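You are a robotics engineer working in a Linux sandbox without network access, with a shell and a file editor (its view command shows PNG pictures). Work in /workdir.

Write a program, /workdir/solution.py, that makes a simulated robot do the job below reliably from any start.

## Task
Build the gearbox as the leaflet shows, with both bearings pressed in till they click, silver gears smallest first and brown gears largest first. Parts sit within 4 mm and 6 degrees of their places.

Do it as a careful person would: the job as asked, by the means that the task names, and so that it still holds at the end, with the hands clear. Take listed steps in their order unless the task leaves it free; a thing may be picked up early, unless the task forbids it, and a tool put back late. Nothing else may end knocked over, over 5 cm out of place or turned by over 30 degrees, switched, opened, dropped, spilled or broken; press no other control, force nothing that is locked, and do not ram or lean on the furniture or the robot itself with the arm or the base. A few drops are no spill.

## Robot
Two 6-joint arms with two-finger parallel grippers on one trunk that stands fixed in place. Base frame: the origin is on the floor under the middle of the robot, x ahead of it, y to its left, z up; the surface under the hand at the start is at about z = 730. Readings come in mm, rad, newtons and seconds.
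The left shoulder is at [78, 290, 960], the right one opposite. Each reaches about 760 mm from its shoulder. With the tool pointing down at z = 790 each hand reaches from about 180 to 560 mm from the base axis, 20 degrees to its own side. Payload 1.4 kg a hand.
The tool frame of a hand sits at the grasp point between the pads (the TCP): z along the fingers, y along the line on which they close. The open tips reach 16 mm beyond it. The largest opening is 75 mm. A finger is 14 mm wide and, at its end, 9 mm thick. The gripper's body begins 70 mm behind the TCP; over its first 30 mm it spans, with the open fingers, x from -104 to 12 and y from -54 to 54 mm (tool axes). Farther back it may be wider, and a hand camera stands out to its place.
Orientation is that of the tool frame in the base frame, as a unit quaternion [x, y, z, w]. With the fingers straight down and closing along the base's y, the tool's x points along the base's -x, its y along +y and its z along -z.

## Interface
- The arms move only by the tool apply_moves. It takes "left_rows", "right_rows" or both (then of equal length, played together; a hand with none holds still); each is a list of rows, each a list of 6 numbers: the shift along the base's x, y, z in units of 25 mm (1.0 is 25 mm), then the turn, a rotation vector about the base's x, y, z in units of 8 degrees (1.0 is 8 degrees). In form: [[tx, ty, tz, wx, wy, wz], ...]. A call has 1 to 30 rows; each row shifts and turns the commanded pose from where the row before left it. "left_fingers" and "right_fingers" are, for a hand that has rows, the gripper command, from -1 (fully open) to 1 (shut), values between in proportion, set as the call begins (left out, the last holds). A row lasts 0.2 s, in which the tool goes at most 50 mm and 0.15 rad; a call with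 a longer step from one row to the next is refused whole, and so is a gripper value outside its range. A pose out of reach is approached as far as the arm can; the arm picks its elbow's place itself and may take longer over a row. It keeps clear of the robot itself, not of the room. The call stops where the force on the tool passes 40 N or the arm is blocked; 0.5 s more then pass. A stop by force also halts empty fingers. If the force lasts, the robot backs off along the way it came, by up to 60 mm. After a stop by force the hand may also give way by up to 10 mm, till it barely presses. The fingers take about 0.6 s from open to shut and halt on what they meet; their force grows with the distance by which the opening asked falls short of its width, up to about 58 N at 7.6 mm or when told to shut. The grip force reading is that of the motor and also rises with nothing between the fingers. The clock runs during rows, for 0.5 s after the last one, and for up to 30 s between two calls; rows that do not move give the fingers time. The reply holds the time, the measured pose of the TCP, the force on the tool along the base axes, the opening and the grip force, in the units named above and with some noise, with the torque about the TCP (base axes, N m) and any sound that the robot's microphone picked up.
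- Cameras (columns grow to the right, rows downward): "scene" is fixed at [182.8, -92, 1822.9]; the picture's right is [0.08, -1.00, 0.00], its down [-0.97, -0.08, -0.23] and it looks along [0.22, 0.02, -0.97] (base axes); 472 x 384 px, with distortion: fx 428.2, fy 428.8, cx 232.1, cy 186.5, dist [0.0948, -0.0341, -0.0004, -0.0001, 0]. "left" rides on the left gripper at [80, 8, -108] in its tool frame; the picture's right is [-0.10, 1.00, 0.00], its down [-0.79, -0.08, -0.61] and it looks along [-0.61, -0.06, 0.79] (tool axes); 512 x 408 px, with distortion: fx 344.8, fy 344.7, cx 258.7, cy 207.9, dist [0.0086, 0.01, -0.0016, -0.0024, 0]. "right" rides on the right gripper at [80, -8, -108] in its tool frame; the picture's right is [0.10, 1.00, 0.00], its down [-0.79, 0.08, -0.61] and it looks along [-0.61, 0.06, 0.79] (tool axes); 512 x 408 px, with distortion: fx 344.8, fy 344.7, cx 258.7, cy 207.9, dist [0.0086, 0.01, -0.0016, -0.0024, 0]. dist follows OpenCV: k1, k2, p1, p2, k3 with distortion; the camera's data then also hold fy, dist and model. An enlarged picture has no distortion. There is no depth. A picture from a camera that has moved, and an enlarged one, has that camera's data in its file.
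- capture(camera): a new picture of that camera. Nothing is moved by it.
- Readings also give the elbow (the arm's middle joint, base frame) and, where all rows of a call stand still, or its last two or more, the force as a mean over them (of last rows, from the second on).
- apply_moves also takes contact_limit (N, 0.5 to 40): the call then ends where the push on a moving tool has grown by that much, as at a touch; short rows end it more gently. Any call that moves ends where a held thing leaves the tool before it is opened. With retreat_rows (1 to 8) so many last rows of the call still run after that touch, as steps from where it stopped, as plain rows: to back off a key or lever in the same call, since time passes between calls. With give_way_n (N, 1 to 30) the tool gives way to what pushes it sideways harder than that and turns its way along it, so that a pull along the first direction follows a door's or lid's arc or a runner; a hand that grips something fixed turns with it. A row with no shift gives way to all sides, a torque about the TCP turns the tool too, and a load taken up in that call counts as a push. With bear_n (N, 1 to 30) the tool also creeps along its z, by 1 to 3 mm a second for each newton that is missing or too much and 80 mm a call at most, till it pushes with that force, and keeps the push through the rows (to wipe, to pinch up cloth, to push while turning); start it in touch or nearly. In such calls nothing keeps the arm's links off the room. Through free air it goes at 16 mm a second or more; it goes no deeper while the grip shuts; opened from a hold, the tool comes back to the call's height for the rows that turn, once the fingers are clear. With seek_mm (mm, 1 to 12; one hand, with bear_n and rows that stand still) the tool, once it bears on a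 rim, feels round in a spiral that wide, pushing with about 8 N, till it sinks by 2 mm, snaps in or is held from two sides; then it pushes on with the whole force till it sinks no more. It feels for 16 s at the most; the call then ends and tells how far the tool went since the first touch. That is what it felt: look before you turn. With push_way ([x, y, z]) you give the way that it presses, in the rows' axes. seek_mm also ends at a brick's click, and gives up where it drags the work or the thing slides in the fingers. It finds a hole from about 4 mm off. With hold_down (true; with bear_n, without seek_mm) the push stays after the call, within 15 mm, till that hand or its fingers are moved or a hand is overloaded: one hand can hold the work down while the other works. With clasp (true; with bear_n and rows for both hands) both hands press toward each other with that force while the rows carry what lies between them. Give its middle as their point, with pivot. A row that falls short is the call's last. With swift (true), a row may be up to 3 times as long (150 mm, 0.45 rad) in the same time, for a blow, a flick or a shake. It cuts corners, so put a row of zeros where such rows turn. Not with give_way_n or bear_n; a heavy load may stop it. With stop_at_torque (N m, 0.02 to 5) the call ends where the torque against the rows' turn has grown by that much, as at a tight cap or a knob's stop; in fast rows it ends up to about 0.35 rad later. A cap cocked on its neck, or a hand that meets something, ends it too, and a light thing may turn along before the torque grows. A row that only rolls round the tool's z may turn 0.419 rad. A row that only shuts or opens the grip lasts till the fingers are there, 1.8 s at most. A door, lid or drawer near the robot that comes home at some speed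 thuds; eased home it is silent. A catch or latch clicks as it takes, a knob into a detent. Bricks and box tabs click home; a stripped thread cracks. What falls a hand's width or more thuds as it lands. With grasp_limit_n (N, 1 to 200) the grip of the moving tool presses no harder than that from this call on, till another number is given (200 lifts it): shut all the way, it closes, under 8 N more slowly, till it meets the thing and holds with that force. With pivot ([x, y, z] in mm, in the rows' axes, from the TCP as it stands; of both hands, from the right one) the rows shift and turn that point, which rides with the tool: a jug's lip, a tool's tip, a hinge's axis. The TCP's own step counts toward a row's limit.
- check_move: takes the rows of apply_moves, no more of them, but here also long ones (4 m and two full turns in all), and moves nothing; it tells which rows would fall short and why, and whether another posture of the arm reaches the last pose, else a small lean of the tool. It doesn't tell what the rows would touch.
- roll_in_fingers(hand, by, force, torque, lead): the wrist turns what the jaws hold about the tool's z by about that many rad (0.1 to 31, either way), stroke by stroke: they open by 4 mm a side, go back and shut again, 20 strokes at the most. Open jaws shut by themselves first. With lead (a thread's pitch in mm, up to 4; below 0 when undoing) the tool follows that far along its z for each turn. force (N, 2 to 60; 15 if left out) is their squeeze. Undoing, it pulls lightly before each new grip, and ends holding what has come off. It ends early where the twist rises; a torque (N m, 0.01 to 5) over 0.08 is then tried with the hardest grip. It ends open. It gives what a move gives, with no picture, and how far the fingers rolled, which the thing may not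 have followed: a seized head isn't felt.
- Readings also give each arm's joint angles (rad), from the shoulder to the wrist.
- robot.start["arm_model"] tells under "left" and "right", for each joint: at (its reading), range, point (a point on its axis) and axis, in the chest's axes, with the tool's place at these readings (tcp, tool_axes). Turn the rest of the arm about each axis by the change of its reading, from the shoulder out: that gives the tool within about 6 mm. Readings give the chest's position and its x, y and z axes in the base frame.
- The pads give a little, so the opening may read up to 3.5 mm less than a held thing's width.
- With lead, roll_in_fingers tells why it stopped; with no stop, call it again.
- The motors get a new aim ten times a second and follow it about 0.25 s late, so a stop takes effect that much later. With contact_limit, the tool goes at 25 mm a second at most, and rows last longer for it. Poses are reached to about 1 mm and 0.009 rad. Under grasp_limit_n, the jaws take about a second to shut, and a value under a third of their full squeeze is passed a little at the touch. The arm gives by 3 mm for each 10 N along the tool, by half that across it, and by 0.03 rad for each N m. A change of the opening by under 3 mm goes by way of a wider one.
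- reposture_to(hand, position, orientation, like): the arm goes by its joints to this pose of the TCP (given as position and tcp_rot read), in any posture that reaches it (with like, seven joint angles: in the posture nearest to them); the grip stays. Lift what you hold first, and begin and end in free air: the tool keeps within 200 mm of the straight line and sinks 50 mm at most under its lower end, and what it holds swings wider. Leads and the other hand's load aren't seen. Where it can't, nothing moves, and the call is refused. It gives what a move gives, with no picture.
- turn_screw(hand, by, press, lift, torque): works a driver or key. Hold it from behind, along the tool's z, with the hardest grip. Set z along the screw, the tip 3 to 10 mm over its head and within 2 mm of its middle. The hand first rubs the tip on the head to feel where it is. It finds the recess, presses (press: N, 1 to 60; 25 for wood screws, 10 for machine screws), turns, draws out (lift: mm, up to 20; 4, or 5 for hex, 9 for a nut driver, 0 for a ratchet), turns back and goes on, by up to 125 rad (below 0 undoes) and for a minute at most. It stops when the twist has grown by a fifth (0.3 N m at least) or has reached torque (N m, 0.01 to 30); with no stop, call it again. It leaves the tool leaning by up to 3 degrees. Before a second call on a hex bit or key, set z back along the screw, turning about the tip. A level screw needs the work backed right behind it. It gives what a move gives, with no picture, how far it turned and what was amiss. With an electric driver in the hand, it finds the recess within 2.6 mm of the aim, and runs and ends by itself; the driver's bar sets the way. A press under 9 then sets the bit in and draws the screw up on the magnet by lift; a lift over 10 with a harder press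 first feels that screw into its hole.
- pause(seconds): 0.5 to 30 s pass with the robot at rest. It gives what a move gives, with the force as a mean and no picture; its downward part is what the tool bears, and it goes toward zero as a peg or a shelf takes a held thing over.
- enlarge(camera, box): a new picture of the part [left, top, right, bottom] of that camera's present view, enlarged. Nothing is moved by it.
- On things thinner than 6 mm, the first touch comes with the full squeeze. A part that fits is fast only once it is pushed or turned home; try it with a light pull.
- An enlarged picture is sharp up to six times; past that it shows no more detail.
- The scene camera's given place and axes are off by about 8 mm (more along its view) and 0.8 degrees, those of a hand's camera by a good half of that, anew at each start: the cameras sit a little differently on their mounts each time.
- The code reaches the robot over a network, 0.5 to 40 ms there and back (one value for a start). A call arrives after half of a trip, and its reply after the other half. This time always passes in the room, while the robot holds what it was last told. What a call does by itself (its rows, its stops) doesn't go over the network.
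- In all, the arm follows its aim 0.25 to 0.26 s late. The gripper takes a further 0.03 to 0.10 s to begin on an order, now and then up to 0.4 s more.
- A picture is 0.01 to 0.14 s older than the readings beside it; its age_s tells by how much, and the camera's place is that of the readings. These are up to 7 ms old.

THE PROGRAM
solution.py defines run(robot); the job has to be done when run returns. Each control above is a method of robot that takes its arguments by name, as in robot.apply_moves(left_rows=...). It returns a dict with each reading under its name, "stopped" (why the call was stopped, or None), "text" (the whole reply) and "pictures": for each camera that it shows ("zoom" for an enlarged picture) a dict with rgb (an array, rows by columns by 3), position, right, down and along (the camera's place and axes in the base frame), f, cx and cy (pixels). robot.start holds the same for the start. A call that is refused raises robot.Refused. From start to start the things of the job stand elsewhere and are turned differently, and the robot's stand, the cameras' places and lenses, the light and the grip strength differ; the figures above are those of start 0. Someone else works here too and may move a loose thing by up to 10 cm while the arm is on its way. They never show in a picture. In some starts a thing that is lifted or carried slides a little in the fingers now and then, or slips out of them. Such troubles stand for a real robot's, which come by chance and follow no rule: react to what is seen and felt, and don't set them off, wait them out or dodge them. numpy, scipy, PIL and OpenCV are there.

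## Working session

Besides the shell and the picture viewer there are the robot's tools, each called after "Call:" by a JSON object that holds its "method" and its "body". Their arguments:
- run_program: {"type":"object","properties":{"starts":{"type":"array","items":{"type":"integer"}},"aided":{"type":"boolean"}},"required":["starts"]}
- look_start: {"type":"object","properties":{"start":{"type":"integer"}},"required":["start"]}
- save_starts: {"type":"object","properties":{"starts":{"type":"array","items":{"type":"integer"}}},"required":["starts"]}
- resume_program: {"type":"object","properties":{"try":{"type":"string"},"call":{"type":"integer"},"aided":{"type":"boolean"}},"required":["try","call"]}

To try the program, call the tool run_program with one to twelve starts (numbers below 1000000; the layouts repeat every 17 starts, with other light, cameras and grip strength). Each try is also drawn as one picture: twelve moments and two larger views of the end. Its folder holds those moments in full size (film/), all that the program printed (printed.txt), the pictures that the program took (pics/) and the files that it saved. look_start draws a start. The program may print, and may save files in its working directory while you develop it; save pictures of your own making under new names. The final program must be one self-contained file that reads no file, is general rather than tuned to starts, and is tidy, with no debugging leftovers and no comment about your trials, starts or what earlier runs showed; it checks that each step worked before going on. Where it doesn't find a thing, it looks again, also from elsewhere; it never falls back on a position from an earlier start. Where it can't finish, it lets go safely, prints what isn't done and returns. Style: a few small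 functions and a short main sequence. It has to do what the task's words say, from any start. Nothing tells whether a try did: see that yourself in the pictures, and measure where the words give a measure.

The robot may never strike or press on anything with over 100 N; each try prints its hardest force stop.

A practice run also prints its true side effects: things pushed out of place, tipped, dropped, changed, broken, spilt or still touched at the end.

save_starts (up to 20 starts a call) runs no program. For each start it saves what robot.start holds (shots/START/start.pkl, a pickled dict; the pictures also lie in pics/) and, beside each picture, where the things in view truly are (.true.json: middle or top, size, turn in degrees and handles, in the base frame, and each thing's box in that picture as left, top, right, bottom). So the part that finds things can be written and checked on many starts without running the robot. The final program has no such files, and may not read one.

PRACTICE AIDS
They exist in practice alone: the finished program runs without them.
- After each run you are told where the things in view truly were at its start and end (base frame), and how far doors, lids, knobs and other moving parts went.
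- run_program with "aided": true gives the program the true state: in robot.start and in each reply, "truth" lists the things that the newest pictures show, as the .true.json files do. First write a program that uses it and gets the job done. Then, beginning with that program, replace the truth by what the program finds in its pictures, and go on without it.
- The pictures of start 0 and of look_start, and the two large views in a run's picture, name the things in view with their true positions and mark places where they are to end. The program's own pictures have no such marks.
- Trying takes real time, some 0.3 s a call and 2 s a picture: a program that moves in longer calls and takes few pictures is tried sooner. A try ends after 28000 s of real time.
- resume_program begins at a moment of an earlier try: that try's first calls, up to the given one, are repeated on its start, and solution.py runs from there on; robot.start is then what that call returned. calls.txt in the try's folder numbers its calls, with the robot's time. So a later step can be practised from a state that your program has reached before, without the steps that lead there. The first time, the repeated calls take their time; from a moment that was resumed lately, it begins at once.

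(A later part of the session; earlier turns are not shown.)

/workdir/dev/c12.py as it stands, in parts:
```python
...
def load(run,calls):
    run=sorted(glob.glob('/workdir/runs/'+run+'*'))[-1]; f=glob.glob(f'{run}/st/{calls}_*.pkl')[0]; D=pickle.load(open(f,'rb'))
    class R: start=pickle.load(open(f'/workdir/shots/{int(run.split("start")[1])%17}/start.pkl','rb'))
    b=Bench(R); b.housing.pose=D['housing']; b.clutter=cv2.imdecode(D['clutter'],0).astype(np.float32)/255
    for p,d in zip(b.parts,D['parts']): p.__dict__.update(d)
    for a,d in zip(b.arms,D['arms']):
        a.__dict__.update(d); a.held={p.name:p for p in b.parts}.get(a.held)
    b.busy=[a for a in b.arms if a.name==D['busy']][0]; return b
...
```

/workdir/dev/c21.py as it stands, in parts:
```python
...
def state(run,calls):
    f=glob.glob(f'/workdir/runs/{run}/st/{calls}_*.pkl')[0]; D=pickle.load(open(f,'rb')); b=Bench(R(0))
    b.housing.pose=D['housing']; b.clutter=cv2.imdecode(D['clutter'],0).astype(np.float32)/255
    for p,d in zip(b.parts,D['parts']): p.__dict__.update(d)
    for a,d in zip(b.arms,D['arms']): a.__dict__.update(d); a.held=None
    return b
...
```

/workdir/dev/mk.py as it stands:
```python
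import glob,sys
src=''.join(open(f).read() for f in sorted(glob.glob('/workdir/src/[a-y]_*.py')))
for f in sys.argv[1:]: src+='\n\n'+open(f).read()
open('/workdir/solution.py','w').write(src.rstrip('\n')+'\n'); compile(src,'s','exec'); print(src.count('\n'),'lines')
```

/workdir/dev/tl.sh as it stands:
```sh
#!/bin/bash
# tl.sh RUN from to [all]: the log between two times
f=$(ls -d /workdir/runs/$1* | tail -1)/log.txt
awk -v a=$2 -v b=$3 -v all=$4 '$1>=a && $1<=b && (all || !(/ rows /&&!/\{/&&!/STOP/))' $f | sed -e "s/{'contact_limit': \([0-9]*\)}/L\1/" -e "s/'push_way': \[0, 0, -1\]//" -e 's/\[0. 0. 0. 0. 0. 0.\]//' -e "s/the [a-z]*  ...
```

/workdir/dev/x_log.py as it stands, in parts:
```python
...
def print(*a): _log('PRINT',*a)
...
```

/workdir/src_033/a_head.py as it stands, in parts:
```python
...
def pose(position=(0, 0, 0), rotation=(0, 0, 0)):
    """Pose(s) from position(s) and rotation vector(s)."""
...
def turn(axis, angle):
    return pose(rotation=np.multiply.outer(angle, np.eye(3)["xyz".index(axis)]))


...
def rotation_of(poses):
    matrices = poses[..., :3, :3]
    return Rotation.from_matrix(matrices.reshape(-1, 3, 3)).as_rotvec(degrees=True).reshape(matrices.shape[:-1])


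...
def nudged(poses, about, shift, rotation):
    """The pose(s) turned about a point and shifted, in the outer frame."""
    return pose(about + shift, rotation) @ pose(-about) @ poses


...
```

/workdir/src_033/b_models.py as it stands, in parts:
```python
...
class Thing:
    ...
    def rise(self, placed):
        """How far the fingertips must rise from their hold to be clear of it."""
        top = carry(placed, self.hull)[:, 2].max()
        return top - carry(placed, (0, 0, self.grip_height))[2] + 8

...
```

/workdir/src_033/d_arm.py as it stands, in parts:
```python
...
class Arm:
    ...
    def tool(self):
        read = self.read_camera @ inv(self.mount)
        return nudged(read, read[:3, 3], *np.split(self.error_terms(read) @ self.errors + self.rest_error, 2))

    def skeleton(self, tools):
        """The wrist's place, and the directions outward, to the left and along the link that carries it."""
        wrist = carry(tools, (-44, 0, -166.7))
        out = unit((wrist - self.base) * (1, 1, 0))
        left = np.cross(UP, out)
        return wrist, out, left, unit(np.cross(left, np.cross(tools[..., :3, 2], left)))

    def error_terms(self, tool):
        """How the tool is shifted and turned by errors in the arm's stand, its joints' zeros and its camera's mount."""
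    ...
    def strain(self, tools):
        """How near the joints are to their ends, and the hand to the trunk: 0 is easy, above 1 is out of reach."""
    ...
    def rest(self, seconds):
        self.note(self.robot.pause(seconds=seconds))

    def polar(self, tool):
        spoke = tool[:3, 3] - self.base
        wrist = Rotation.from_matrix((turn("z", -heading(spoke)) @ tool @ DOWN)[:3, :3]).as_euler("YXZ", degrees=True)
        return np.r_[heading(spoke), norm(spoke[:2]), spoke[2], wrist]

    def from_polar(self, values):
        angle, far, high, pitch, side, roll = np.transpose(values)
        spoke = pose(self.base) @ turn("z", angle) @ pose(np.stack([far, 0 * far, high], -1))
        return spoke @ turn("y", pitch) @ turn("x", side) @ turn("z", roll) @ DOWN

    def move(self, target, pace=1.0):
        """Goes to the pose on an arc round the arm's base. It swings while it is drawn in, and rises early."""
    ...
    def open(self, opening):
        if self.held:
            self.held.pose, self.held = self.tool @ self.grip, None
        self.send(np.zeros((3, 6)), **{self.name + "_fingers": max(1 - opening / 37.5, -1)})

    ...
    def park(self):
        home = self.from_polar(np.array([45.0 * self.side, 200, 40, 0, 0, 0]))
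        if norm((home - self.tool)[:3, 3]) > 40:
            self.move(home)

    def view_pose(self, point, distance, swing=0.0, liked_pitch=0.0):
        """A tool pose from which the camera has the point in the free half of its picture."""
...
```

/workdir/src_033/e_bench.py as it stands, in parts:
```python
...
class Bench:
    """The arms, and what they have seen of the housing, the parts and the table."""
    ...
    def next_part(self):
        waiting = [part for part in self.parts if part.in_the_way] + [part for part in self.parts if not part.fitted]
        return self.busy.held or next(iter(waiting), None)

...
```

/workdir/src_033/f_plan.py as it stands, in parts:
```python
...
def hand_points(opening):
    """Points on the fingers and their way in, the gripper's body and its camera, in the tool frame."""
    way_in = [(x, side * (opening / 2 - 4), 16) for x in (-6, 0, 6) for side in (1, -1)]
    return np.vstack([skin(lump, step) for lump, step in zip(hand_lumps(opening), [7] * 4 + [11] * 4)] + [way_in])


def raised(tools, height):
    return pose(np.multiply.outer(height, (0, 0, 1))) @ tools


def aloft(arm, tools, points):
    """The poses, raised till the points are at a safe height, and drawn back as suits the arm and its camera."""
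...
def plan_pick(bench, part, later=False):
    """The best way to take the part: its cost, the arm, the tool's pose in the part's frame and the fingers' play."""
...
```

```bash
cd /workdir/dev; ./tl.sh 033_start20 495 606 all | cut -c1-210; grep SOUND ../runs/033_start20/log.txt
```

```text
 495.3 l rows 6 [1.4 -6.1 -9.2 0. -1.4 1.2] L14 -> [394.9 -55.6 853.3] F [1.7 0.2 -0.8] w 52.4 s0.00 
 495.3 see#115 large brown gear 0.59 c0.8 [394.2 -55.7 839.5] d [0. 0. 0.] tilt 0.3
 495.3 hold large brown gear [5.9 0.2 15.8] slant 25.5 side -0.0 w 52.4
 495.3 see#116 housing 0.71 c1.0 [391.6 -36.6 748.5] d [-1.8 -0.1 -1.5] tilt 0.0
 495.3 err [0.9 0.7 66. ] tilt 0.3
 498.1 l rows 5 [-0.8 -0.7 -6.1 -0.2 0.3 0.1] L14 -> [394.4 -53.8 844.7] F [2.1 -2.3 -1.8] w 52.4 s0.00 
 498.1 see#117 housing 0.73 c1.0 [393.5 -35.4 750.9] d [0.1 1. 0.9] tilt 0.0
 498.1 err [-1.3 2.9 56.7] tilt 0.3
 501.1 l rows 7 [1.3 -2.8 3.3 -0.2 0.2 -0.2] L14 -> [395.3 -57.8 848.7] F [-0.2 1.3 -0.4] w 52.4 s0.00 
 501.1 see#118 housing 0.70 c1.0 [394.5 -37.4 749.2] d [1.1 -0.9 -0.8] tilt 0.1
 501.1 err [1.6 0.8 62.1] tilt 0.5
 503.8 l rows 6 [-1.4 -0.9 -2.1 0. 0.5 -0.2] L14 -> [395.1 -59.4 848.4] F [-0.1 1.2 0. ] w 52.4 s0.00 
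 503.8 see#119 housing 0.69 c1.0 [392.5 -35.8 749.9] d [-0.8 0.7 -0.1] tilt 0.1
 503.8 err [1. -2.1 61.4] tilt 0.3
 506.2 l rows 6 [-0.9 2.1 -1.4 -0. 0.3 0.1] L14 -> [394.6 -56.4 847.3] F [-1.8 1.3 -1.5] w 52.4 s0.00 
 506.2 see#120 housing 0.68 c1.0 [393.1 -37.1 749.2] d [-0.3 -0.6 -0.8] tilt 0.2
 506.2 err [-0.3 1.8 59.2] tilt 0.3
 509.1 l rows 7 [0.3 -1.7 0.8 -0.3 -0.1 -0.2] L14 -> [394.7 -58.5 848.6] F [-0.7 0.6 -1.7] w 52.4 s0.00 
 509.1 see#121 housing 0.69 c1.0 [392.8 -36.1 750. ] d [-0.6 0.4 0. ] tilt 0.1
 509.1 err [0.1 -1.1 60.4] tilt 0.1
 509.1 steer off 1.14
 511.4 l rows 8 [0. 0. -33.4 -0. -0. 0. ] L13 -> [394.3 -57.2 817.1] F [0.1 1.2 0.3] w 52.4 s0.00 
 511.4 see#122 housing 0.67 c1.0 [394.3 -36.5 749.4] d [0.9 -0. -0.6] tilt 0.4
 511.4 err [-0.2 0.5 28.1] tilt 0.7
 512.8 l rows 3 fingers -0.63 -> [392.1 -58.4 814.5] F [1.1 1.2 0.6] w 61.0 s0.00 
 514.7 l rows 7 [0. 0. 45.3 0. 0. -0. ] -> [393.7 -59.2 856.1] F [-0.3 0.4 -1.9] w 61.0 s0.00 
 515.4 l rows 1 [1. 1.7 5.4 0.1 -0.3 0.3] -> [394.8 -59.7 861. ] F [0.9 -0.2 -2.2] w 61.0 s0.00 
 515.4 == make_fast large brown gear calls 317
 515.4 == inspect large brown gear calls 317
 515.4 see#123 housing 0.65 c1.0 [394.3 -37.7 749.5] d [0.9 -1.2 -0.5] tilt 0.3
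 515.4 see#124 large brown gear 0.08 c0.1 [386.7 -66.5 804.8] d [-6.4 -8.9 3.1] tilt 8.6
 515.4 see#125 large brown gear 0.56 c1.0 [393.5 -58.4 773.4] d [0.4 -0.8 -28.3] tilt 0.2
 515.4 MISFIT large brown gear True [0.1 -0.3 -0.1] 0.0
 515.4 == pick small silver gear calls 320
 515.4 plan small silver gear cost 14.7 left slant -5 off 1 pitch 5 head -110 skew 0 play 14 at [603.2 224.4 730.8]
 524.1 l rows 25 [172.8 293.1 1.7 19.3 6.6 120.8] -> [559.8 220.6 869.7] F [-2.1 0.1 1. ] w 61.0 s0.45 
 526.9 l rows 1 [7.3 13.4 -7.3 -6.1 -3.5 2.2] -> [570. 236.7 864.5] F [-6.1 1.1 -1. ] w 61.0 s0.22 
 526.9 see#126 small silver gear 0.82 c1.0 [604.4 221.7 732. ] d [1.3 -2.7 1.2] tilt 0.9
 526.9 plan small silver gear cost 13.7 left slant 0 off 0 pitch 0 head 90 skew 0 play 14 at [604.5 221.7 732. ]
 535.9 l rows 24 [15.4 -12.1 -7.2 -8.2 10.4 97. ] -> [628.5 218.4 854.4] F [1.7 0. -1.6] w 61.0 s0.88 
 537.9 l rows 2 [-42.4 5.3 3.5 -5.2 5.4 -0.2] -> [553.8 228.1 856.9] F [2.7 -0.3 -1.6] w 61.0 s0.47 
 537.9 PRINT Trying again: the left arm did not get where it was sent.
 537.9 == pick small silver gear calls 331
 537.9 plan small silver gear cost 16.1 left slant 15 off 3 pitch 15 head 10 skew 0 play 14 at [604.5 221.7 732. ]
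 547.8 l rows 25 [25.3 4.9 3.9 -1.9 -20.3 -98.2] -> [564.6 233.2 862.1] F [6.5 -1.1 0. ] w 61.0 s0.82 
 547.8 see#128 small silver gear 0.84 c1.0 [611.1 219.6 734.6] d [6.6 -2.1 2.6] tilt 0.8
 547.8 plan small silver gear cost 15.8 left slant 15 off 3 pitch 15 head -10 skew 0 play 14 at [611.2 219.6 734.6]
 554.5 l rows 3 [22.3 -8.9 -7.2 3.2 -11.9 -1.2] -> [577. 223.1 850.1] F [3.9 -0.6 0.3] w 61.0 s0.17 
 558.3 l rows 3 fingers -0.19 -> [586.2 222.4 853.5] F [-1.2 -0.5 -0.7] w 45.2 s0.14 
 562.8 l rows 20 [23.8 -2.6 -72.1 0.2 -0.7 0.5] L14 -> [608.6 221.7 782.7] F [-5.2 0.8 -0.2] w 45.2 s0.25 
 562.8 see#130 small silver gear 0.68 c1.0 [603.5 221.1 729.8] d [-7.7 1.5 -4.8] tilt 0.9
 565.4 l rows 8 [-5.1 -0.6 -21. 0.1 0. 0.5] L14 -> [603.2 221.3 762.5] F [1.5 0. 1.2] w 45.2 s0.07 
 565.4 see#131 small silver gear 0.64 c1.0 [602.6 221.9 731. ] d [-0.9 0.8 1.1] tilt 0.9
 565.4 steer off 1.55
 567.8 l rows 4 [-1. -1.2 -15.5 0. -0. -0. ] L14 -> [602.9 221. 744.3] F [3.7 -0.3 9.6] w 45.2 s0.00 
 567.8 see#132 small silver gear 0.66 c1.0 [602.4 221.9 730. ] d [-0.3 0.1 -0.9] tilt 0.7
 574.3 l rows 5 fingers 1 -> [603. 223. 744.7] F [-3.9 -0.6 6.4] w 32.7 s0.00 
 575.6 l rows 3 fingers -0.19 -> [604.1 223.1 743.8] F [2.3 0.5 7.3] w 44.7 s0.00 
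 575.6 PRINT Trying again: the fingers did not shut on the small silver gear alone.
 581.5 l rows 19 [0. 0. 115.8 0. -0. 0. ] -> [606.5 223.6 853.1] F [-3.2 0.2 -1. ] w 44.5 s0.47 
 582.2 l rows 1 [-1.4 0.2 6.4 0. 0. 0. ] -> [604.1 223.7 857.9] F [4. 0.7 -0.6] w 44.5 s0.45 
 582.2 == pick small silver gear calls 350
 582.2 plan small silver gear cost 15.2 left slant 0 off 0 pitch 0 head -107 skew 0 play 14 at [604.6 222.8 729.5]
 585.7 l rows 1 [-34.6 9.1 1.6 0.2 5.3 1.3] -> [567.9 232.1 864.4] F [3.5 -0.6 0.1] w 44.5 s0.18 
 585.7 see#133 small silver gear 0.84 c1.0 [605.3 227.5 733. ] d [0.7 4.7 3.5] tilt 0.9
 585.7 plan small silver gear cost 15.0 left slant 0 off 0 pitch 0 head -107 skew 0 play 14 at [605.4 227.4 733. ]
 596.0 l rows 24 [18.7 -2.3 -4.5 10.3 8.9 -97.6] -> [650.3 224.4 848.3] F [4.6 0.2 -1.6] w 44.5 s0.94 STOP the force on the tool passed its stops so far: 1, the hardest at 40 N
 596.0 PRINT Trying again: the left arm was stopped on its way.
 598.5 l rows 3 [0. 0. 22. 0. 0. 0.] -> [641.7 225.6 824. ] F [-14. 2.4 -4.1] w 44.5 s0.93 STOP the force on the tool passed its stops so far: 3, the hardest at 40 N
 598.5 PRINT Trying again: the left arm was stopped on its way.
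 601.2 l rows 3 [0. 0. 22. 0. 0. -0.] -> [642.2 225.4 823.9] F [-2.3 1.1 -0.7] w 44.5 s0.92 STOP the force on the tool passed its stops so far: 4, the hardest at 40 N
 601.2 PRINT Trying again: the left arm was stopped on its way.
 604.1 l rows 3 [0. 0. 22. -0. 0. 0.] -> [637.8 226. 812.7] F [-3.3 0.6 -3.1] w 44.5 s0.94 STOP the force on the tool passed its stops so far: 5, the hardest at 40 N
 604.1 PRINT Stopped, as the left arm was stopped on its way. Not built in: small silver gear, medium brown gear, medium silver gear, small brown gear, large silver gear, bridge.
 605.8 l rows 3 [0. 0. 22. -0. 0. -0.] -> [643.5 225.7 830.1] F [-1.7 0.5 -1.7] w 44.5 s0.96 STOP the force on the tool passed its stops so far: 6, the hardest at 40 N
 605.8 PRINT Could not withdraw: the left arm was stopped on its way.
 605.8 END real 901 cpu 88 calls 362 fitted 5 clicks 3 housing [393.4 -36.5 730. ]
 191.6 SOUND  snap clicks 1
 312.2 SOUND  snap clicks 2
 384.0 SOUND  snap clicks 1
```

View /workdir/runs/033_start20/film.png

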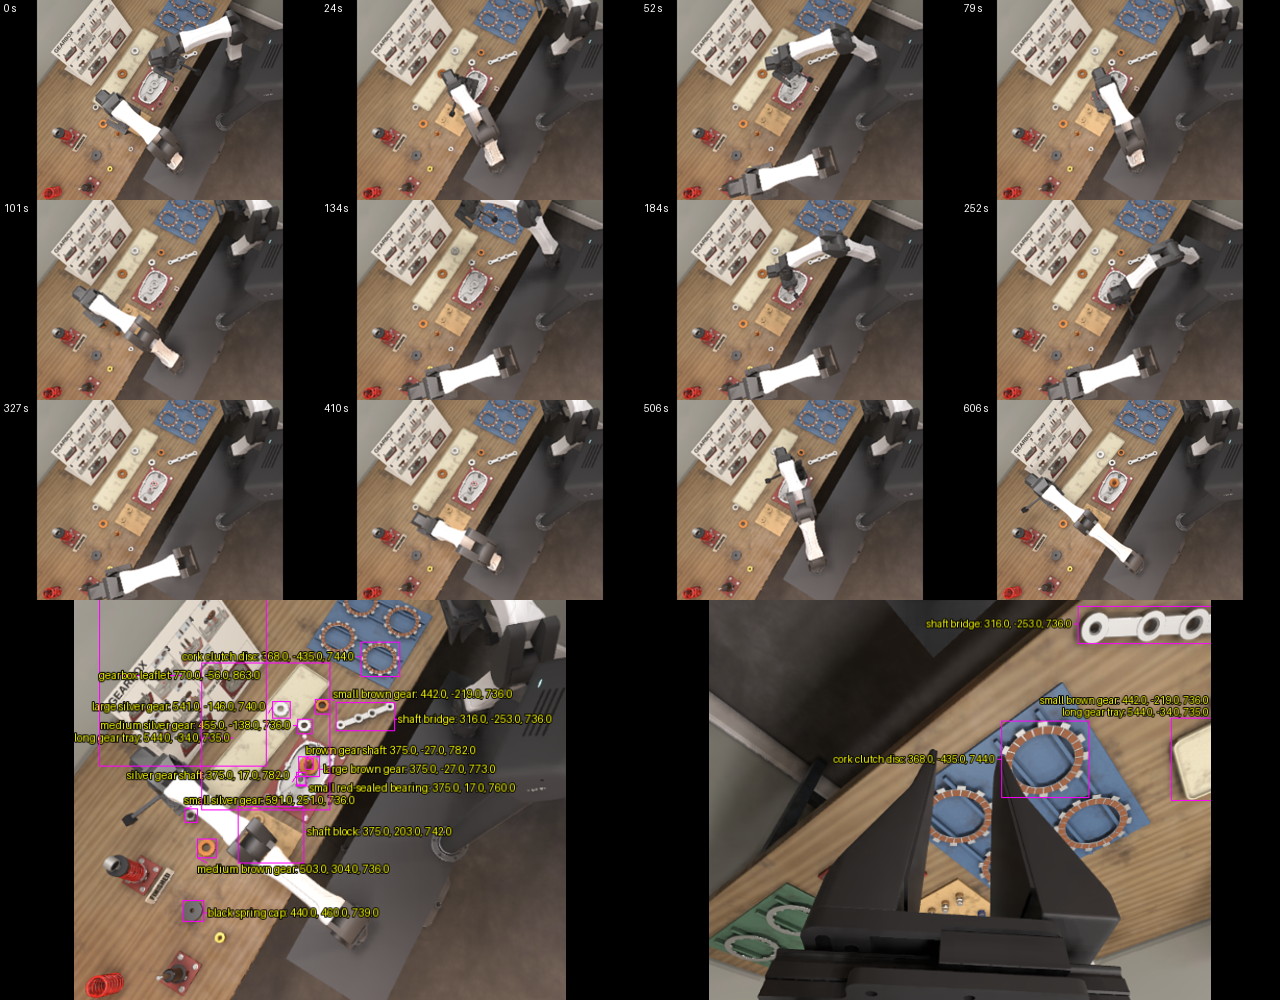

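```bash
cd /workdir/dev; ./tl.sh 033_start20 372 486 | cut -c1-170; cat > c30.py <<'EOF'
from c21 import *
b=state('033_start20',350); arm=b.arms[0]; p=b.next_part()
A=arm.view_pose(np.array([604.6,222.8,729.5]),230); c,_,hold,play=plan_pick(b,p); B=aloft(arm,raised(p.pose@hold,p.rise(p.pose)),hand_points(45))
start,end=arm.polar(A),arm.polar(B); print(start,end)
outward, upward = np.sign(end - start)[1:3]; haste = np.array([outward, -outward, upward] + [-outward] * 3)
share = (1 - np.cos(np.linspace(0, np.pi, 25)))[:, None] / 2
print(arm.strain(arm.from_polar(start + (share + 0.9 * haste * share * (1 - share)) * (end - start))))
EOF
python3 c30.py
```

```text
 372.8 see#85 housing 0.75 c1.0 [395.3 -37.4 750.3] d [2. -0.9 0.3] tilt 0.5
 372.8 err [2.4 21.1 94. ] tilt 1.6
 379.0 l rows 18 [-4.1 -20.9 -65.9 -0.2 -1.6 1.2] L14 -> [392.3 -10.1 827.7] F [-2.3 1. -0.5] w 15.4 s0.00 
 379.0 see#86 silver shaft 0.61 c1.0 [391.7 -13.4 808.3] d [0. 0. 0.] tilt 0.8
 379.0 hold silver shaft [-0.9 0.1 12. ] slant 19.9 side 0.1 w 15.4
 379.0 see#87 housing 0.78 c1.0 [390.7 -37.5 749.3] d [-2.7 -1. -0.7] tilt 0.1
 379.0 err [1.8 2.7 26.9] tilt 0.9
 381.9 l rows 6 [-1.1 -2.2 -2.9 -0.4 0.7 0. ] L14 -> [395.7 -11.1 826.7] F [-0.7 0.6 -0.2] w 15.4 s0.00 
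 381.9 see#88 housing 0.78 c1.0 [392.7 -36.3 750. ] d [-0.7 0.1 0. ] tilt 0.1
 381.9 err [1.9 1.8 25.1] tilt 0.8
 384.0 l rows 6 [-1.3 -1.2 -1.1 -0.6 0.5 -0. ] L14 -> [394.4 -11.4 825. ] F [0.3 1. 0.4] w 15.4 s0.00 
 384.0 see#89 housing 0.78 c1.0 [393. -37.1 750.5] d [-0.4 -0.6 0.5] tilt 0.0
 384.0 err [0.2 0.1 23.7] tilt 0.2
 384.0 steer off 0.21
 384.0 SOUND snap clicks 1
 386.2 l rows 7 [0. 0. -29.7 -0. 0. -0. ] L13 -> [393.5 -9.7 798.7] F [0.5 1.1 9.2] w 15.4 s0.00 heard: snap
 386.2 see#90 housing 0.75 c1.0 [394. -35.5 749.1] d [0.6 0.9 -0.9] tilt 0.2
 386.2 err [-0.2 0. 0.1] tilt 0.1
 388.5 l rows 3 fingers 0.34 -> [393.7 -11.5 795.6] F [0.3 -0.4 0. ] w 24.1 s0.00 
 391.8 == make_fast silver shaft calls 231
 391.8 == inspect silver shaft calls 231
 391.8 see#91 housing 0.77 c1.0 [394. -36.1 750. ] d [0.6 0.4 0. ] tilt 0.2
 391.8 see#92 silver shaft 0.62 c1.0 [393.5 -14.5 782.6] d [0.3 0.4 0.6] tilt 0.3
 391.8 MISFIT silver shaft True [0.1 0.4 0.6] 0.3
 391.8 == pick brown shaft calls 233
 391.8 plan brown shaft cost 2.3 left slant 20 off 0 pitch 18 head -40 skew 0 play 14 at [414.1 286.6 764.2]
 402.1 see#93 brown shaft 0.75 c1.0 [412.3 287.8 766.7] d [-1.8 1.2 2.5] tilt 0.7
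 402.1 plan brown shaft cost 1.5 left slant 20 off 0 pitch 19 head 3 skew 0 play 14 at [412.3 287.8 766.7]
 409.9 l rows 3 fingers 0.08 -> [400.5 282.6 853.1] F [2.8 0.8 -1. ] w 34.4 s0.00 
 411.8 l rows 7 [8.1 4.9 -12.5 -0.5 -0.5 0.7] L14 -> [408.2 289.1 842.7] F [-0.7 1.4 0.7] w 34.4 s0.00 
 411.8 see#95 brown shaft 0.72 c1.0 [413.6 286.6 767.6] d [1.2 -1.2 1. ] tilt 0.9
 414.0 l rows 7 [2.1 -2.7 -17.5 0.3 0.1 -0.1] L14 -> [410.2 286.3 824.7] F [-0.4 0.1 0.6] w 34.4 s0.00 
 414.0 see#96 brown shaft 0.72 c1.0 [413.5 286.4 767.1] d [-0. -0.3 -0.6] tilt 1.0
 414.0 steer off 1.25
 417.3 l rows 9 [0.4 -1.3 -39.6 -0. 0. -0. ] L14 -> [410.2 286.5 785.7] F [1.5 0.5 1.1] w 34.4 s0.00 
 417.3 see#97 brown shaft 0.75 c1.0 [412.6 286.2 766.4] d [-1. -0.2 -0.6] tilt 1.0
 419.2 l rows 5 fingers 1 -> [410.6 286.1 785.5] F [-3.3 0.2 3.3] w 19.5 s0.00 
 424.1 == deliver left brown shaft calls 252
 424.1 see#98 brown shaft 0.69 c0.9 [415.4 285.5 880.7] d [0.2 0.2 -0. ] tilt 0.9
 424.1 hold brown shaft [-0.6 0.2 12.6] slant 20.5 side 0.0 w 19.5
 424.1 == place left brown shaft calls 253
 432.1 see#99 housing 0.81 c1.0 [396.9 -36.7 750.6] d [3.5 -0.2 0.6] tilt 0.5
 432.1 err [-1.8 20.2 92.8] tilt 1.4
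 437.7 l rows 18 [0.2 -20.1 -64.7 -0. -1.4 1.5] L14 -> [394.2 -51.1 833.2] F [-0.4 0.2 0. ] w 19.4 s0.00 
 437.7 see#100 brown shaft 0.76 c1.0 [393.9 -55.7 813.6] d [0. 0. 0.] tilt 0.4
 437.7 hold brown shaft [-0.6 0.2 12.6] slant 20.5 side 0.0 w 19.4
 437.7 see#101 housing 0.81 c1.0 [389.5 -38.7 750.1] d [-3.9 -2.3 0.1] tilt 0.3
 437.7 err [4.7 4.8 31.6] tilt 0.4
 439.7 l rows 5 [-4.4 -4.9 -7.6 0.1 0.4 0.3] L14 -> [395. -52.8 824.9] F [0.8 0.8 0. ] w 19.4 s0.00 
 439.7 see#102 housing 0.82 c1.0 [393.4 -35.7 747.8] d [0. 0.8 -2.2] tilt 0.1
 439.7 err [0. 0.1 24.9] tilt 0.3
 439.7 steer off 0.31
 441.9 l rows 7 [0. 0. -30.9 0. 0. 0. ] L13 -> [393.2 -54.7 801.6] F [0.4 1.2 11.6] w 19.4 s0.00 
 441.9 see#103 housing 0.77 c1.0 [393.6 -36.7 750.5] d [0.2 -0.3 0.5] tilt 0.2
 441.9 err [-0. -0.4 -0.5] tilt 0.4
 444.2 l rows 3 fingers 0.24 -> [392.3 -53.6 795.4] F [-0.9 0.4 1.1] w 28.4 s0.00 
 447.4 == make_fast brown shaft calls 269
 447.4 == inspect brown shaft calls 269
 447.4 see#104 housing 0.74 c1.0 [395.8 -35.9 751.3] d [2.5 0.5 1.3] tilt 0.4
 447.4 see#105 brown shaft 0.68 c1.0 [393.2 -58.9 782.1] d [0.1 -0.4 0.6] tilt 1.9
 447.4 MISFIT brown shaft True [-0.2 -0.8 0.1] 1.9
 447.4 == pick large brown gear calls 271
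 447.4 plan large brown gear cost 17.2 left slant 25 off 3 pitch 25 head -33 skew 0 play 14 at [588.2 -18.6 735.2]
 454.5 see#106 large brown gear 0.75 c1.0 [588.5 -18.1 738.5] d [0.2 0.5 3.2] tilt 0.3
 454.5 plan large brown gear cost 8.8 left slant 25 off 3 pitch 25 head -31 skew 0 play 14 at [588.5 -18.1 738.5]
 462.4 l rows 3 fingers -0.79 -> [560.8 -3.2 858.6] F [-0.7 0.8 -0.7] w 67.3 s0.19 
 467.0 l rows 20 [24.2 -12.8 -73.9 -0.5 0.2 -0.6] L14 -> [579.6 -13.9 785.3] F [-2.1 1. 1.3] w 67.3 s0.38 
 467.0 see#108 large brown gear 0.67 c1.0 [585.9 -23.1 735.6] d [-2.6 -5. -2.9] tilt 0.0
 469.1 l rows 7 [2.6 -6.6 -19.2 -0.1 -0.3 -0.6] L14 -> [583.4 -20.1 766. ] F [-1.1 1.9 0.2] w 67.3 s0.47 
 469.1 see#109 large brown gear 0.62 c1.0 [585. -22. 738.] d [-0.9 1.1 2.4] tilt 0.3
 471.3 l rows 7 [-2. -0.4 0.9 0.1 -0.2 -0.1] L14 -> [580.1 -19.8 763.6] F [3.1 -2. -0.1] w 67.3 s0.43 
 471.3 see#110 large brown gear 0.60 c1.0 [584.4 -23.3 738.9] d [-0.6 -1.2 0.9] tilt 0.2
 473.6 l rows 8 [1.4 -1.5 5. -0.2 -0.5 0.1] L14 -> [582.6 -22.8 769.9] F [1.9 -0.2 0.9] w 67.3 s0.46 
 473.6 see#111 large brown gear 0.63 c1.0 [586.5 -22.6 737.2] d [2.1 0.7 -1.7] tilt 0.1
 473.6 steer off 1.17
 475.5 l rows 5 [0.6 0.6 -20.1 0. -0. -0. ] L14 -> [583. -23. 753.9] F [0.3 0. 1.2] w 67.3 s0.41 
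 475.5 see#112 large brown gear 0.64 c1.0 [584. -22.2 736.9] d [-2.5 0.4 -0.3] tilt 0.3
 477.4 l rows 5 fingers 1 -> [583.6 -23.9 752.4] F [-5.8 4. 1.3] w 52.4 s0.42 
 482.7 == deliver left large brown gear calls 292
 482.7 see#113 large brown gear 0.55 c1.0 [558.7 -5.3 850. ] d [0. 0.3 1.3] tilt 1.5
 482.7 hold large brown gear [5.9 0.2 15.8] slant 25.5 side -0.0 w 52.4
 482.7 == place left large brown gear calls 293
[ -7.57 512.99 -98.85 -10.    -0.09  -0.49] [  -8.11  529.38 -101.77   -0.4     0.2   -99.1 ]
[0.2  0.2  0.2  0.2  0.21 0.22 0.23 0.25 0.28 0.31 0.34 0.37 0.4  0.43 0.44 0.44 0.43 0.41 0.38 0.36 0.33 0.31 0.29 0.36 0.39]
```

```bash
cd /workdir/dev; cat > x_osc.py <<'EOF'
def run(robot):
    bench=Bench(robot); arm=bench.arms[0]; bench.arms[1].park()
    J=lambda:np.round(np.degrees(arm.reply['left_joint angles'])).astype(int).tolist()
    def show(tag,T): _b.print(tag,'t%.1f'%arm.reply['time'],np.round((arm.tool-T)[:3,3]).astype(int).tolist(),np.round(rotation_of(arm.tool@inv(T))).astype(int).tolist(),J(),'s%.2f'%arm.strain(arm.tool))
    for far,pace in ((0,1),(0,.5),(-25,1)):
        A=arm.from_polar(np.array([-7.57,505+far,-98.85,-10,0,0])); B=arm.from_polar(np.array([-8.1,521+far,-101.8,-.4,0,-99]))
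        for T,n in ((A,'A'),(B,'B')):
            try: arm.move(T,pace)
            except Setback: _b.print('stop',arm.reply['stopped'])
            show('%s far %d pace %.1f s%.2f'%(n,far,pace,arm.strain(T)),T)
            for k in range(4 if n=='B' else 2): arm.rest(.5 if n=='B' else 1.5); show('   ',T)
    arm.move(A); arm.park()
EOF
python3 mk.py x_log.py x_osc.py; head -c 1500 ../runs/033_start20/calls.txt | tail -c 600; ls ../runs/033_start20
```

```text
1656 lines
ly_moves
50 81.3 s pause
51 82.2 s apply_moves
52 84.7 s pause
53 84.7 s enlarge
54 87.4 s enlarge
55 87.6 s enlarge
56 90.5 s apply_moves
57 91.5 s pause
58 92.2 s apply_moves
59 93.2 s pause
60 93.2 s enlarge
61 95.9 s enlarge
62 96.0 s enlarge
63 98.2 s apply_moves
64 99.2 s pause
65 99.2 s enlarge
66 100.8 s enlarge
67 101.0 s enlarge
68 102.7 s apply_moves
69 103.7 s pause
70 103.7 s enlarge
71 106.8 s apply_moves
72 107.8 s pause
73 107.8 s enlarge
74 109.2 s enlarge
75 110.9 s apply_moves
76 111.9 s pause
77 111.9 s enlarge
78 117.2 s apply_moves
79 121.6 s apply_moves
80 122.6 s pause
calls.txt
clutter.png
film
film.png
log.txt
pics
printed.txt
solution.py
st
v
```

Call:
{"method": "run_program", "body": {"starts": [20]}}

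```text
start 20: the program ran to its end; ended at 56 s after 27 calls; force stops 2, the hardest at 40 N; side effects: none; picture: runs/034_start20/film.png
truly, at the start (base frame, mm): silver gear shaft middle [300.0, 343.0, 769.0], turned -42.0 degrees; small silver gear middle [590.0, 248.0, 736.0], turned -136.0 degrees; medium silver gear middle [458.0, -138.0, 736.0], turned -174.0 degrees; large silver gear middle [580.0, -150.0, 740.0], turned 71.0 degrees; brown gear shaft middle [402.0, 313.0, 769.0], turned 111.0 degrees; large brown gear middle [568.0, 8.0, 740.0], turned -53.0 degrees; medium brown gear middle [503.0, 304.0, 736.0], turned -11.0 degrees; small brown gear middle [442.0, -219.0, 736.0], turned 170.0 degrees; shaft bridge middle [316.0, -253.0, 736.0], turned -128.0 degrees; small red-sealed bearing middle [255.0, -70.0, 734.0], turned -9.0 degrees; large red-sealed bearing middle [291.0, 56.0, 741.0], turned -79.0 degrees; shaft block middle [375.0, 203.0, 742.0], turned -90.0 degrees; yellow bump stop middle [340.0, 480.0, 741.0], turned -90.0 degrees; black spring cap middle [440.0, 460.0, 739.0], turned -90.0 degrees; long gear tray middle [568.0, -37.0, 735.0], turned -91.0 degrees
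truly, at the end (base frame, mm): silver gear shaft middle [300.0, 343.0, 769.0], turned -42.0 degrees; small silver gear middle [590.0, 248.0, 736.0], turned -136.0 degrees; medium silver gear middle [458.0, -138.0, 736.0], turned -174.0 degrees; large silver gear middle [580.0, -150.0, 740.0], turned 71.0 degrees; brown gear shaft middle [402.0, 313.0, 769.0], turned 111.0 degrees; large brown gear middle [568.0, 8.0, 740.0], turned -53.0 degrees; medium brown gear middle [503.0, 304.0, 736.0], turned -11.0 degrees; small brown gear middle [442.0, -219.0, 736.0], turned 170.0 degrees; shaft bridge middle [316.0, -253.0, 736.0], turned -128.0 degrees; small red-sealed bearing middle [255.0, -70.0, 734.0], turned -9.0 degrees; large red-sealed bearing middle [291.0, 56.0, 741.0], turned -79.0 degrees; yellow bump stop middle [340.0, 480.0, 741.0], turned -90.0 degrees; cork clutch disc middle [368.0, -435.0, 744.0], turned -90.0 degrees; cork clutch disc middle [368.0, -579.0, 744.0], turned -76.0 degrees; black spring cap middle [440.0, 460.0, 739.0], turned -90.0 degrees; ribbed drain board middle [440.0, -507.0, 736.0], turned -90.0 degrees
A far 0 pace 1.0 s0.86 t8.3 [6, -2, 3] [-1, -1, 0] [8, 63, 0, 34, 71, 90, 1] s0.86
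    t10.3 [1, -2, 2] [0, 0, 0] [8, 63, 0, 34, 72, 90, 1] s0.88
    t12.3 [1, -2, 2] [0, 0, 0] [8, 63, 0, 34, 72, 90, 1] s0.88
stop stopped in row 12 (left hand): the force on the tool passed its limit at 40 N (the readings are from after the stop); the commanded pose is now the measured one
B far 0 pace 1.0 s0.98 t15.5 [-6, 1, -40] [-8, -6, 85] [9, 70, 0, 30, 70, 90, -13] s0.91
    t16.5 [-7, 1, -40] [-8, -6, 85] [9, 70, 0, 32, 70, 90, -13] s0.91
    t17.6 [-7, 1, -40] [-8, -6, 85] [9, 70, 0, 32, 70, 90, -13] s0.90
    t18.6 [-7, 1, -40] [-8, -6, 85] [9, 70, 0, 32, 70, 90, -13] s0.90
    t19.6 [-7, 1, -40] [-8, -6, 85] [9, 70, 0, 32, 70, 90, -13] s0.90
A far 0 pace 0.5 s0.86 t21.1 [4, 1, 4] [0, -1, -1] [8, 63, 0, 34, 72, 90, -1] s0.85
    t23.1 [4, 0, 3] [0, -1, -1] [8, 63, 0, 33, 72, 90, -1] s0.87
    t25.1 [4, 0, 3] [0, -1, -1] [8, 63, 0, 33, 72, 90, -1] s0.86
stop stopped in row 11 (left hand): the force on the tool passed its limit at 40 N (the readings are from after the stop); the commanded pose is now the measured one
B far 0 pace 0.5 s0.98 t27.7 [6, 1, -15] [-12, -8, 88] [9, 68, 0, 30, 69, 90, -10] s0.90
    t28.7 [6, 1, -15] [-12, -8, 89] [9, 68, 0, 30, 69, 90, -9] s0.95
    t29.8 [6, 1, -15] [-11, -8, 89] [9, 68, 0, 30, 70, 90, -9] s0.96
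    t30.8 [6, 1, -15] [-12, -8, 89] [9, 68, 0, 30, 70, 90, -9] s0.95
    t31.8 [6, 1, -15] [-12, -8, 89] [9, 68, 0, 30, 70, 90, -9] s0.95
A far -25 pace 1.0 s0.32 t32.7 [-3, -1, 0] [0, 1, -1] [8, 53, 0, 54, 64, 90, -1] s0.34
    t34.7 [2, -3, 2] [0, -1, 0] [8, 52, 0, 54, 63, 90, 0] s0.33
    t36.7 [1, -1, 0] [0, 0, 0] [8, 52, 0, 55, 63, 90, 0] s0.32
B far -25 pace 1.0 s0.44 t42.0 [2, 2, 2] [0, 0, 1] [13, 57, 0, 48, 75, 90, -93] s0.50
    t43.1 [2, 2, 2] [0, 0, 1] [13, 57, 0, 48, 75, 90, -93] s0.50
    t44.1 [2, 2, 2] [0, 0, 1] [13, 57, 0, 48, 75, 90, -93] s0.50
    t45.1 [2, 2, 2] [0, 0, 1] [13, 57, 0, 48, 75, 90, -93] s0.51
    t46.1 [2, 2, 2] [0, 0, 1] [13, 57, 0, 48, 75, 90, -93] s0.51
```

```bash
cd /workdir/dev; cat >> c30.py <<'EOF'
print('errors',arm.errors)
for T in (A,B,B@turn('z',198)):
    wrist,out,left,link=arm.skeleton(T); arm.reply=dict(arm.reply); arm.reply['left_elbow']=(arm.base+wrist)/2+(0,0,100)
    e=arm.error_terms(T)@arm.errors; Rd=nudged(T,T[:3,3],-e[:3],-e[3:]); E=arm.errors; s=arm.strain(T); arm.errors=0*E; print(e,'strain',s,'read strain',arm.strain(Rd)); arm.errors=E
print('mount',(inv(arm.read_mount)@arm.mount)[:3,3],rotation_of(inv(arm.read_mount)@arm.mount))
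for r in sorted(glob.glob('/workdir/runs/033*')):
    f=sorted(glob.glob(r+'/st/*'),key=lambda f:int(f.split('/')[-1].split('_')[0]))[-1]
    for a in pickle.load(open(f,'rb'))['arms']: print(r[-7:],a['name'][0],np.round(a['errors'],1).tolist())
EOF
python3 c30.py | tail -n +3 | sed 's/, / /g'
```

```text
errors [ 34.68 -28.95   3.94  -0.08  -3.27  -0.18   0.06   0.38   1.12   0.93   3.64  -0.43   0.5    0.44   0.28   0.5 ]
[ 13.61 -24.27  -9.41   0.96   5.9   -0.55] strain 0.1969179809403763 read strain 0.19090502518727057
[ 11.92 -18.63 -10.07   2.1    5.78  -0.56] strain 0.3924820855711835 read strain 0.3549368703194264
[ 16.41 -24.18  -8.81   0.36   5.45  -0.57] strain 0.9429283901868825 read strain 0.9148641748410078
mount [-2.82 -0.21  0.88] [-0. -0. -0.]
start18 l [-7.8 0.5 -1.4 -2.6 -2.0 1.6 1.0 -0.8 0.5 0.1 0.2 -1.0 -1.9 -0.2 0.0 -0.7]
start18 r [-15.1 -11.9 -0.7 -1.8 -2.5 -0.9 -0.4 0.1 0.2 0.0 -1.3 -1.6 -0.8 0.0 -0.3 -0.1]
start20 l [34.7 -29.0 3.9 -0.1 -3.3 -0.2 0.1 0.4 1.1 0.9 3.6 -0.4 0.5 0.4 0.3 0.5]
start20 r [-2.6 -19.5 2.1 -3.9 -0.7 -1.9 2.2 -2.4 -0.1 0.2 -2.6 -0.1 0.1 0.3 -0.3 0.1]
start25 l [-18.7 17.5 -1.9 -0.8 2.7 -0.5 0.5 0.5 0.1 0.0 -2.8 0.4 1.2 -0.2 0.6 0.3]
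start25 r [4.0 9.9 0.3 -3.1 -2.9 -2.2 -1.1 0.7 0.4 0.1 0.8 -0.8 0.3 -0.0 0.6 0.4]
start28 l [18.9 -19.7 3.6 0.0 2.8 -1.7 1.3 0.1 1.2 0.5 2.4 0.9 -0.3 0.6 0.1 -0.4]
start28 r [-12.3 -20.5 -0.8 -4.4 2.9 1.6 1.2 -1.4 0.0 -0.1 -3.0 -0.1 0.8 -0.4 -0.4 0.1]
start32 l [23.0 -16.8 -0.5 6.5 -1.2 -1.4 -0.4 0.5 0.1 0.5 1.8 0.3 -0.8 0.6 0.3 -0.3]
start32 r [20.4 -2.9 0.8 4.0 -4.9 -0.5 2.6 -2.9 0.8 0.8 4.1 1.1 1.2 0.2 -0.1 1.0]
start34 l [-6.2 -4.1 -1.7 -4.0 2.6 4.5 1.2 -1.3 0.2 0.4 -0.0 -1.5 0.7 -0.4 -0.1 0.1]
start34 r [-18.0 -14.5 -5.9 -6.0 -0.1 7.0 -0.3 0.1 0.3 -0.2 -1.3 -1.2 0.2 0.2 0.2 0.1]
start36 l [-16.5 8.7 -1.0 -6.9 -3.7 3.1 0.7 -0.8 -0.2 0.6 -1.3 -2.0 0.4 -0.2 -0.3 0.5]
start36 r [-21.9 -4.9 -1.8 -8.6 2.0 -1.6 -1.9 1.9 0.4 -0.5 -3.0 0.5 1.1 0.2 0.2 0.3]
start39 l [20.9 -18.0 1.7 -0.2 -1.2 -0.9 -0.1 0.0 0.8 0.3 1.9 -0.1 1.1 -0.1 0.4 0.6]
start39 r [3.9 -8.9 -3.0 4.7 0.8 -0.3 1.7 -1.6 -0.1 0.3 -0.1 0.4 0.6 0.1 0.3 0.2]
start44 l [0.2 -15.2 -1.9 -0.6 2.0 0.2 1.9 -2.1 0.8 -0.1 1.1 -3.6 0.2 -0.2 0.1 -0.1]
start44 r [-12.9 -14.7 -0.5 -1.8 -2.7 3.9 0.8 -0.3 -0.0 0.5 0.0 1.4 -0.9 0.2 0.6 -0.2]
start47 l [-3.3 -4.0 -1.1 0.1 6.5 -5.1 0.8 -1.0 0.1 0.3 -0.4 -1.6 2.4 -0.2 -0.0 0.5]
start47 r [-7.2 -5.7 -0.7 6.0 2.7 -1.7 -0.0 0.1 -0.0 0.5 -0.4 1.4 2.3 -0.1 0.3 0.8]
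start50 l [18.1 -11.5 6.5 4.5 1.7 -4.5 -0.1 0.9 1.2 -0.0 0.5 0.3 2.8 0.4 0.0 1.1]
start50 r [2.5 -5.1 1.9 1.7 -1.8 -3.0 0.9 -1.0 -0.1 0.7 -3.3 -0.2 -0.2 -0.3 0.3 0.1]
```

```bash
cd /workdir/dev; ./tl.sh 033_start36 175 345 | grep -v find | cut -c1-190; grep "see#.*large silver" ../runs/033_start36/log.txt | awk '$1>345 && $1<1900' | cut -c1-120 | tail -12
```

```text
 188.9 r rows 3 fingers -0.39 -> [220.1 125.1 860.5] F [1.9 3.5 -1.1] w 52.1 s0.70 
 194.2 r rows 20 [-2.2 1.2 -78.9 -0.6 4.3 -0.5] L14 -> [218.3 126.3 783.1] F [0.2 -0.9 0.7] w 52.1 s0.74 
 194.2 see#46 large silver gear 0.36 c1.0 [210.8 130.9 738.6] d [0.4 1.8 1.6] tilt 0.6
 194.2 PRINT Trying again: the large silver gear is not where it should be.
 202.6 == survey
 220.3 see#48 large silver gear 0.94 c1.0 [210.1 128.2 737.5] d [0.2 -0.1 -0.5] tilt 0.0
 220.3 map small bearing [469 435 733] 0.98; large bearing [394 150 739] 0.82; silver shaft [403 350 766] 0.66; brown shaft [296 331 777] 0.79; large brown gear [483 94 739] 0.87; small silv
 220.3 == pick large silver gear calls 123
 220.3 plan large silver gear cost 64.5 right slant 45 off 5 pitch 45 head 155 skew 0 play 12 at [210.1 128.2 737.5]
 238.6 see#49 housing 0.84 c1.0 [309.2 104. 753.4] d [0.8 0.3 3.4] tilt 0.4
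 238.6 see#50 large silver gear 0.93 c1.0 [210.3 129.1 737.2] d [0.2 0.9 -0.3] tilt 0.2
 238.6 plan large silver gear cost 54.6 right slant 40 off 2 pitch 40 head 159 skew 0 play 7 at [210.3 129.1 737.2]
 252.9 r rows 3 fingers -0.39 -> [220.2 124.6 858.8] F [2.1 2.9 0.2] w 52.1 s0.67 
 257.5 r rows 20 [-2.4 1.7 -77. -0.1 4.3 -0.1] L14 -> [217. 125. 785.9] F [-2.3 -4.2 0.3] w 52.1 s0.75 
 257.5 see#52 large silver gear 0.34 c1.0 [208.4 130.7 735.7] d [-2. 1.6 -1.5] tilt 0.7
 257.5 PRINT Trying again: the large silver gear is not where it should be.
 264.7 == survey
 281.6 see#54 large silver gear 0.93 c1.0 [210.3 127.7 736.7] d [0.2 -0. -0. ] tilt 0.3
 289.6 map small bearing [469 435 733] 0.98; large bearing [394 150 739] 0.82; silver shaft [403 350 766] 0.66; brown shaft [296 331 777] 0.79; large brown gear [483 94 739] 0.87; small silv
 289.6 == pick large silver gear calls 150
 289.6 plan large silver gear cost 63.7 right slant 45 off 5 pitch 45 head 155 skew 0 play 12 at [210.3 127.8 736.7]
 309.6 see#56 housing 0.84 c1.0 [309.2 103.4 751.9] d [0.8 -0.2 1.9] tilt 0.3
 309.6 see#57 large silver gear 0.93 c1.0 [210.3 129.1 737.5] d [-0. 1.3 0.8] tilt 0.3
 309.6 plan large silver gear cost 63.6 right slant 40 off 2 pitch 40 head 159 skew 0 play 7 at [210.3 129.1 737.5]
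 325.9 r rows 3 fingers -0.39 -> [223.1 127.5 863.5] F [-1.7 -2.1 -0.3] w 52.1 s0.70 
 330.8 r rows 21 [-5.3 -1.3 -81.4 -0.7 4.8 -0.6] L14 -> [216.5 125.1 781.5] F [0. 0.5 1.5] w 52.1 s0.75 
 330.8 see#59 large silver gear 0.37 c1.0 [208.1 131.3 736.7] d [-2.2 2.2 -0.7] tilt 0.4
 330.8 PRINT Trying again: the large silver gear is not where it should be.
 339.0 == survey
1484.5   see#184 large silver gear 0.33 c1.0 [209.3 130.5 736.4] d [-1.1  1.4 -0.6] tilt 0.3
1510.3   see#186 large silver gear 0.94 c1.0 [212.1 129.2 737.1] d [ 0.2 -0.2 -0.3] tilt 0.1
1623.1   see#200 large silver gear 0.92 c1.0 [210.3 129.1 737.1] d [ 2.3 -2.2  0. ] tilt 0.2
1642.9   see#202 large silver gear 0.35 c1.0 [209.2 130.4 733.8] d [-1.1  1.2 -3.3] tilt 0.3
1664.8   see#204 large silver gear 0.93 c1.0 [211.3 128.2 738.8] d [0. 0. 0.] tilt 0.0
1791.0   see#219 large silver gear 0.93 c1.0 [210.3 129.1 737.1] d [ 1.7 -0.9 -0.6] tilt 0.2
1811.2   see#221 large silver gear 0.28 c1.0 [211.9 128.7 734.7] d [ 1.5 -0.5 -2.4] tilt 0.5
1813.3   see#222 large silver gear 0.28 c1.0 [205.  128.8 734.5] d [-5.4 -0.3 -2.6] tilt 3.4
1818.0   see#223 large silver gear 0.24 c1.0 [206.8 126.5 735. ] d [-3.6 -2.6 -2.1] tilt 3.2
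1822.1   see#224 large silver gear 0.26 c1.0 [205.8 128.8 733.9] d [-4.6 -0.3 -3.1] tilt 3.5
1825.7   see#225 large silver gear 0.39 c1.0 [208.6 132.7 745.5] d [-1.8  3.5  8.4] tilt 5.0
1835.5   see#226 large silver gear 0.59 c1.0 [216. 126. 851.] d [-0.8  0.7 -1.7] tilt 0.5
```

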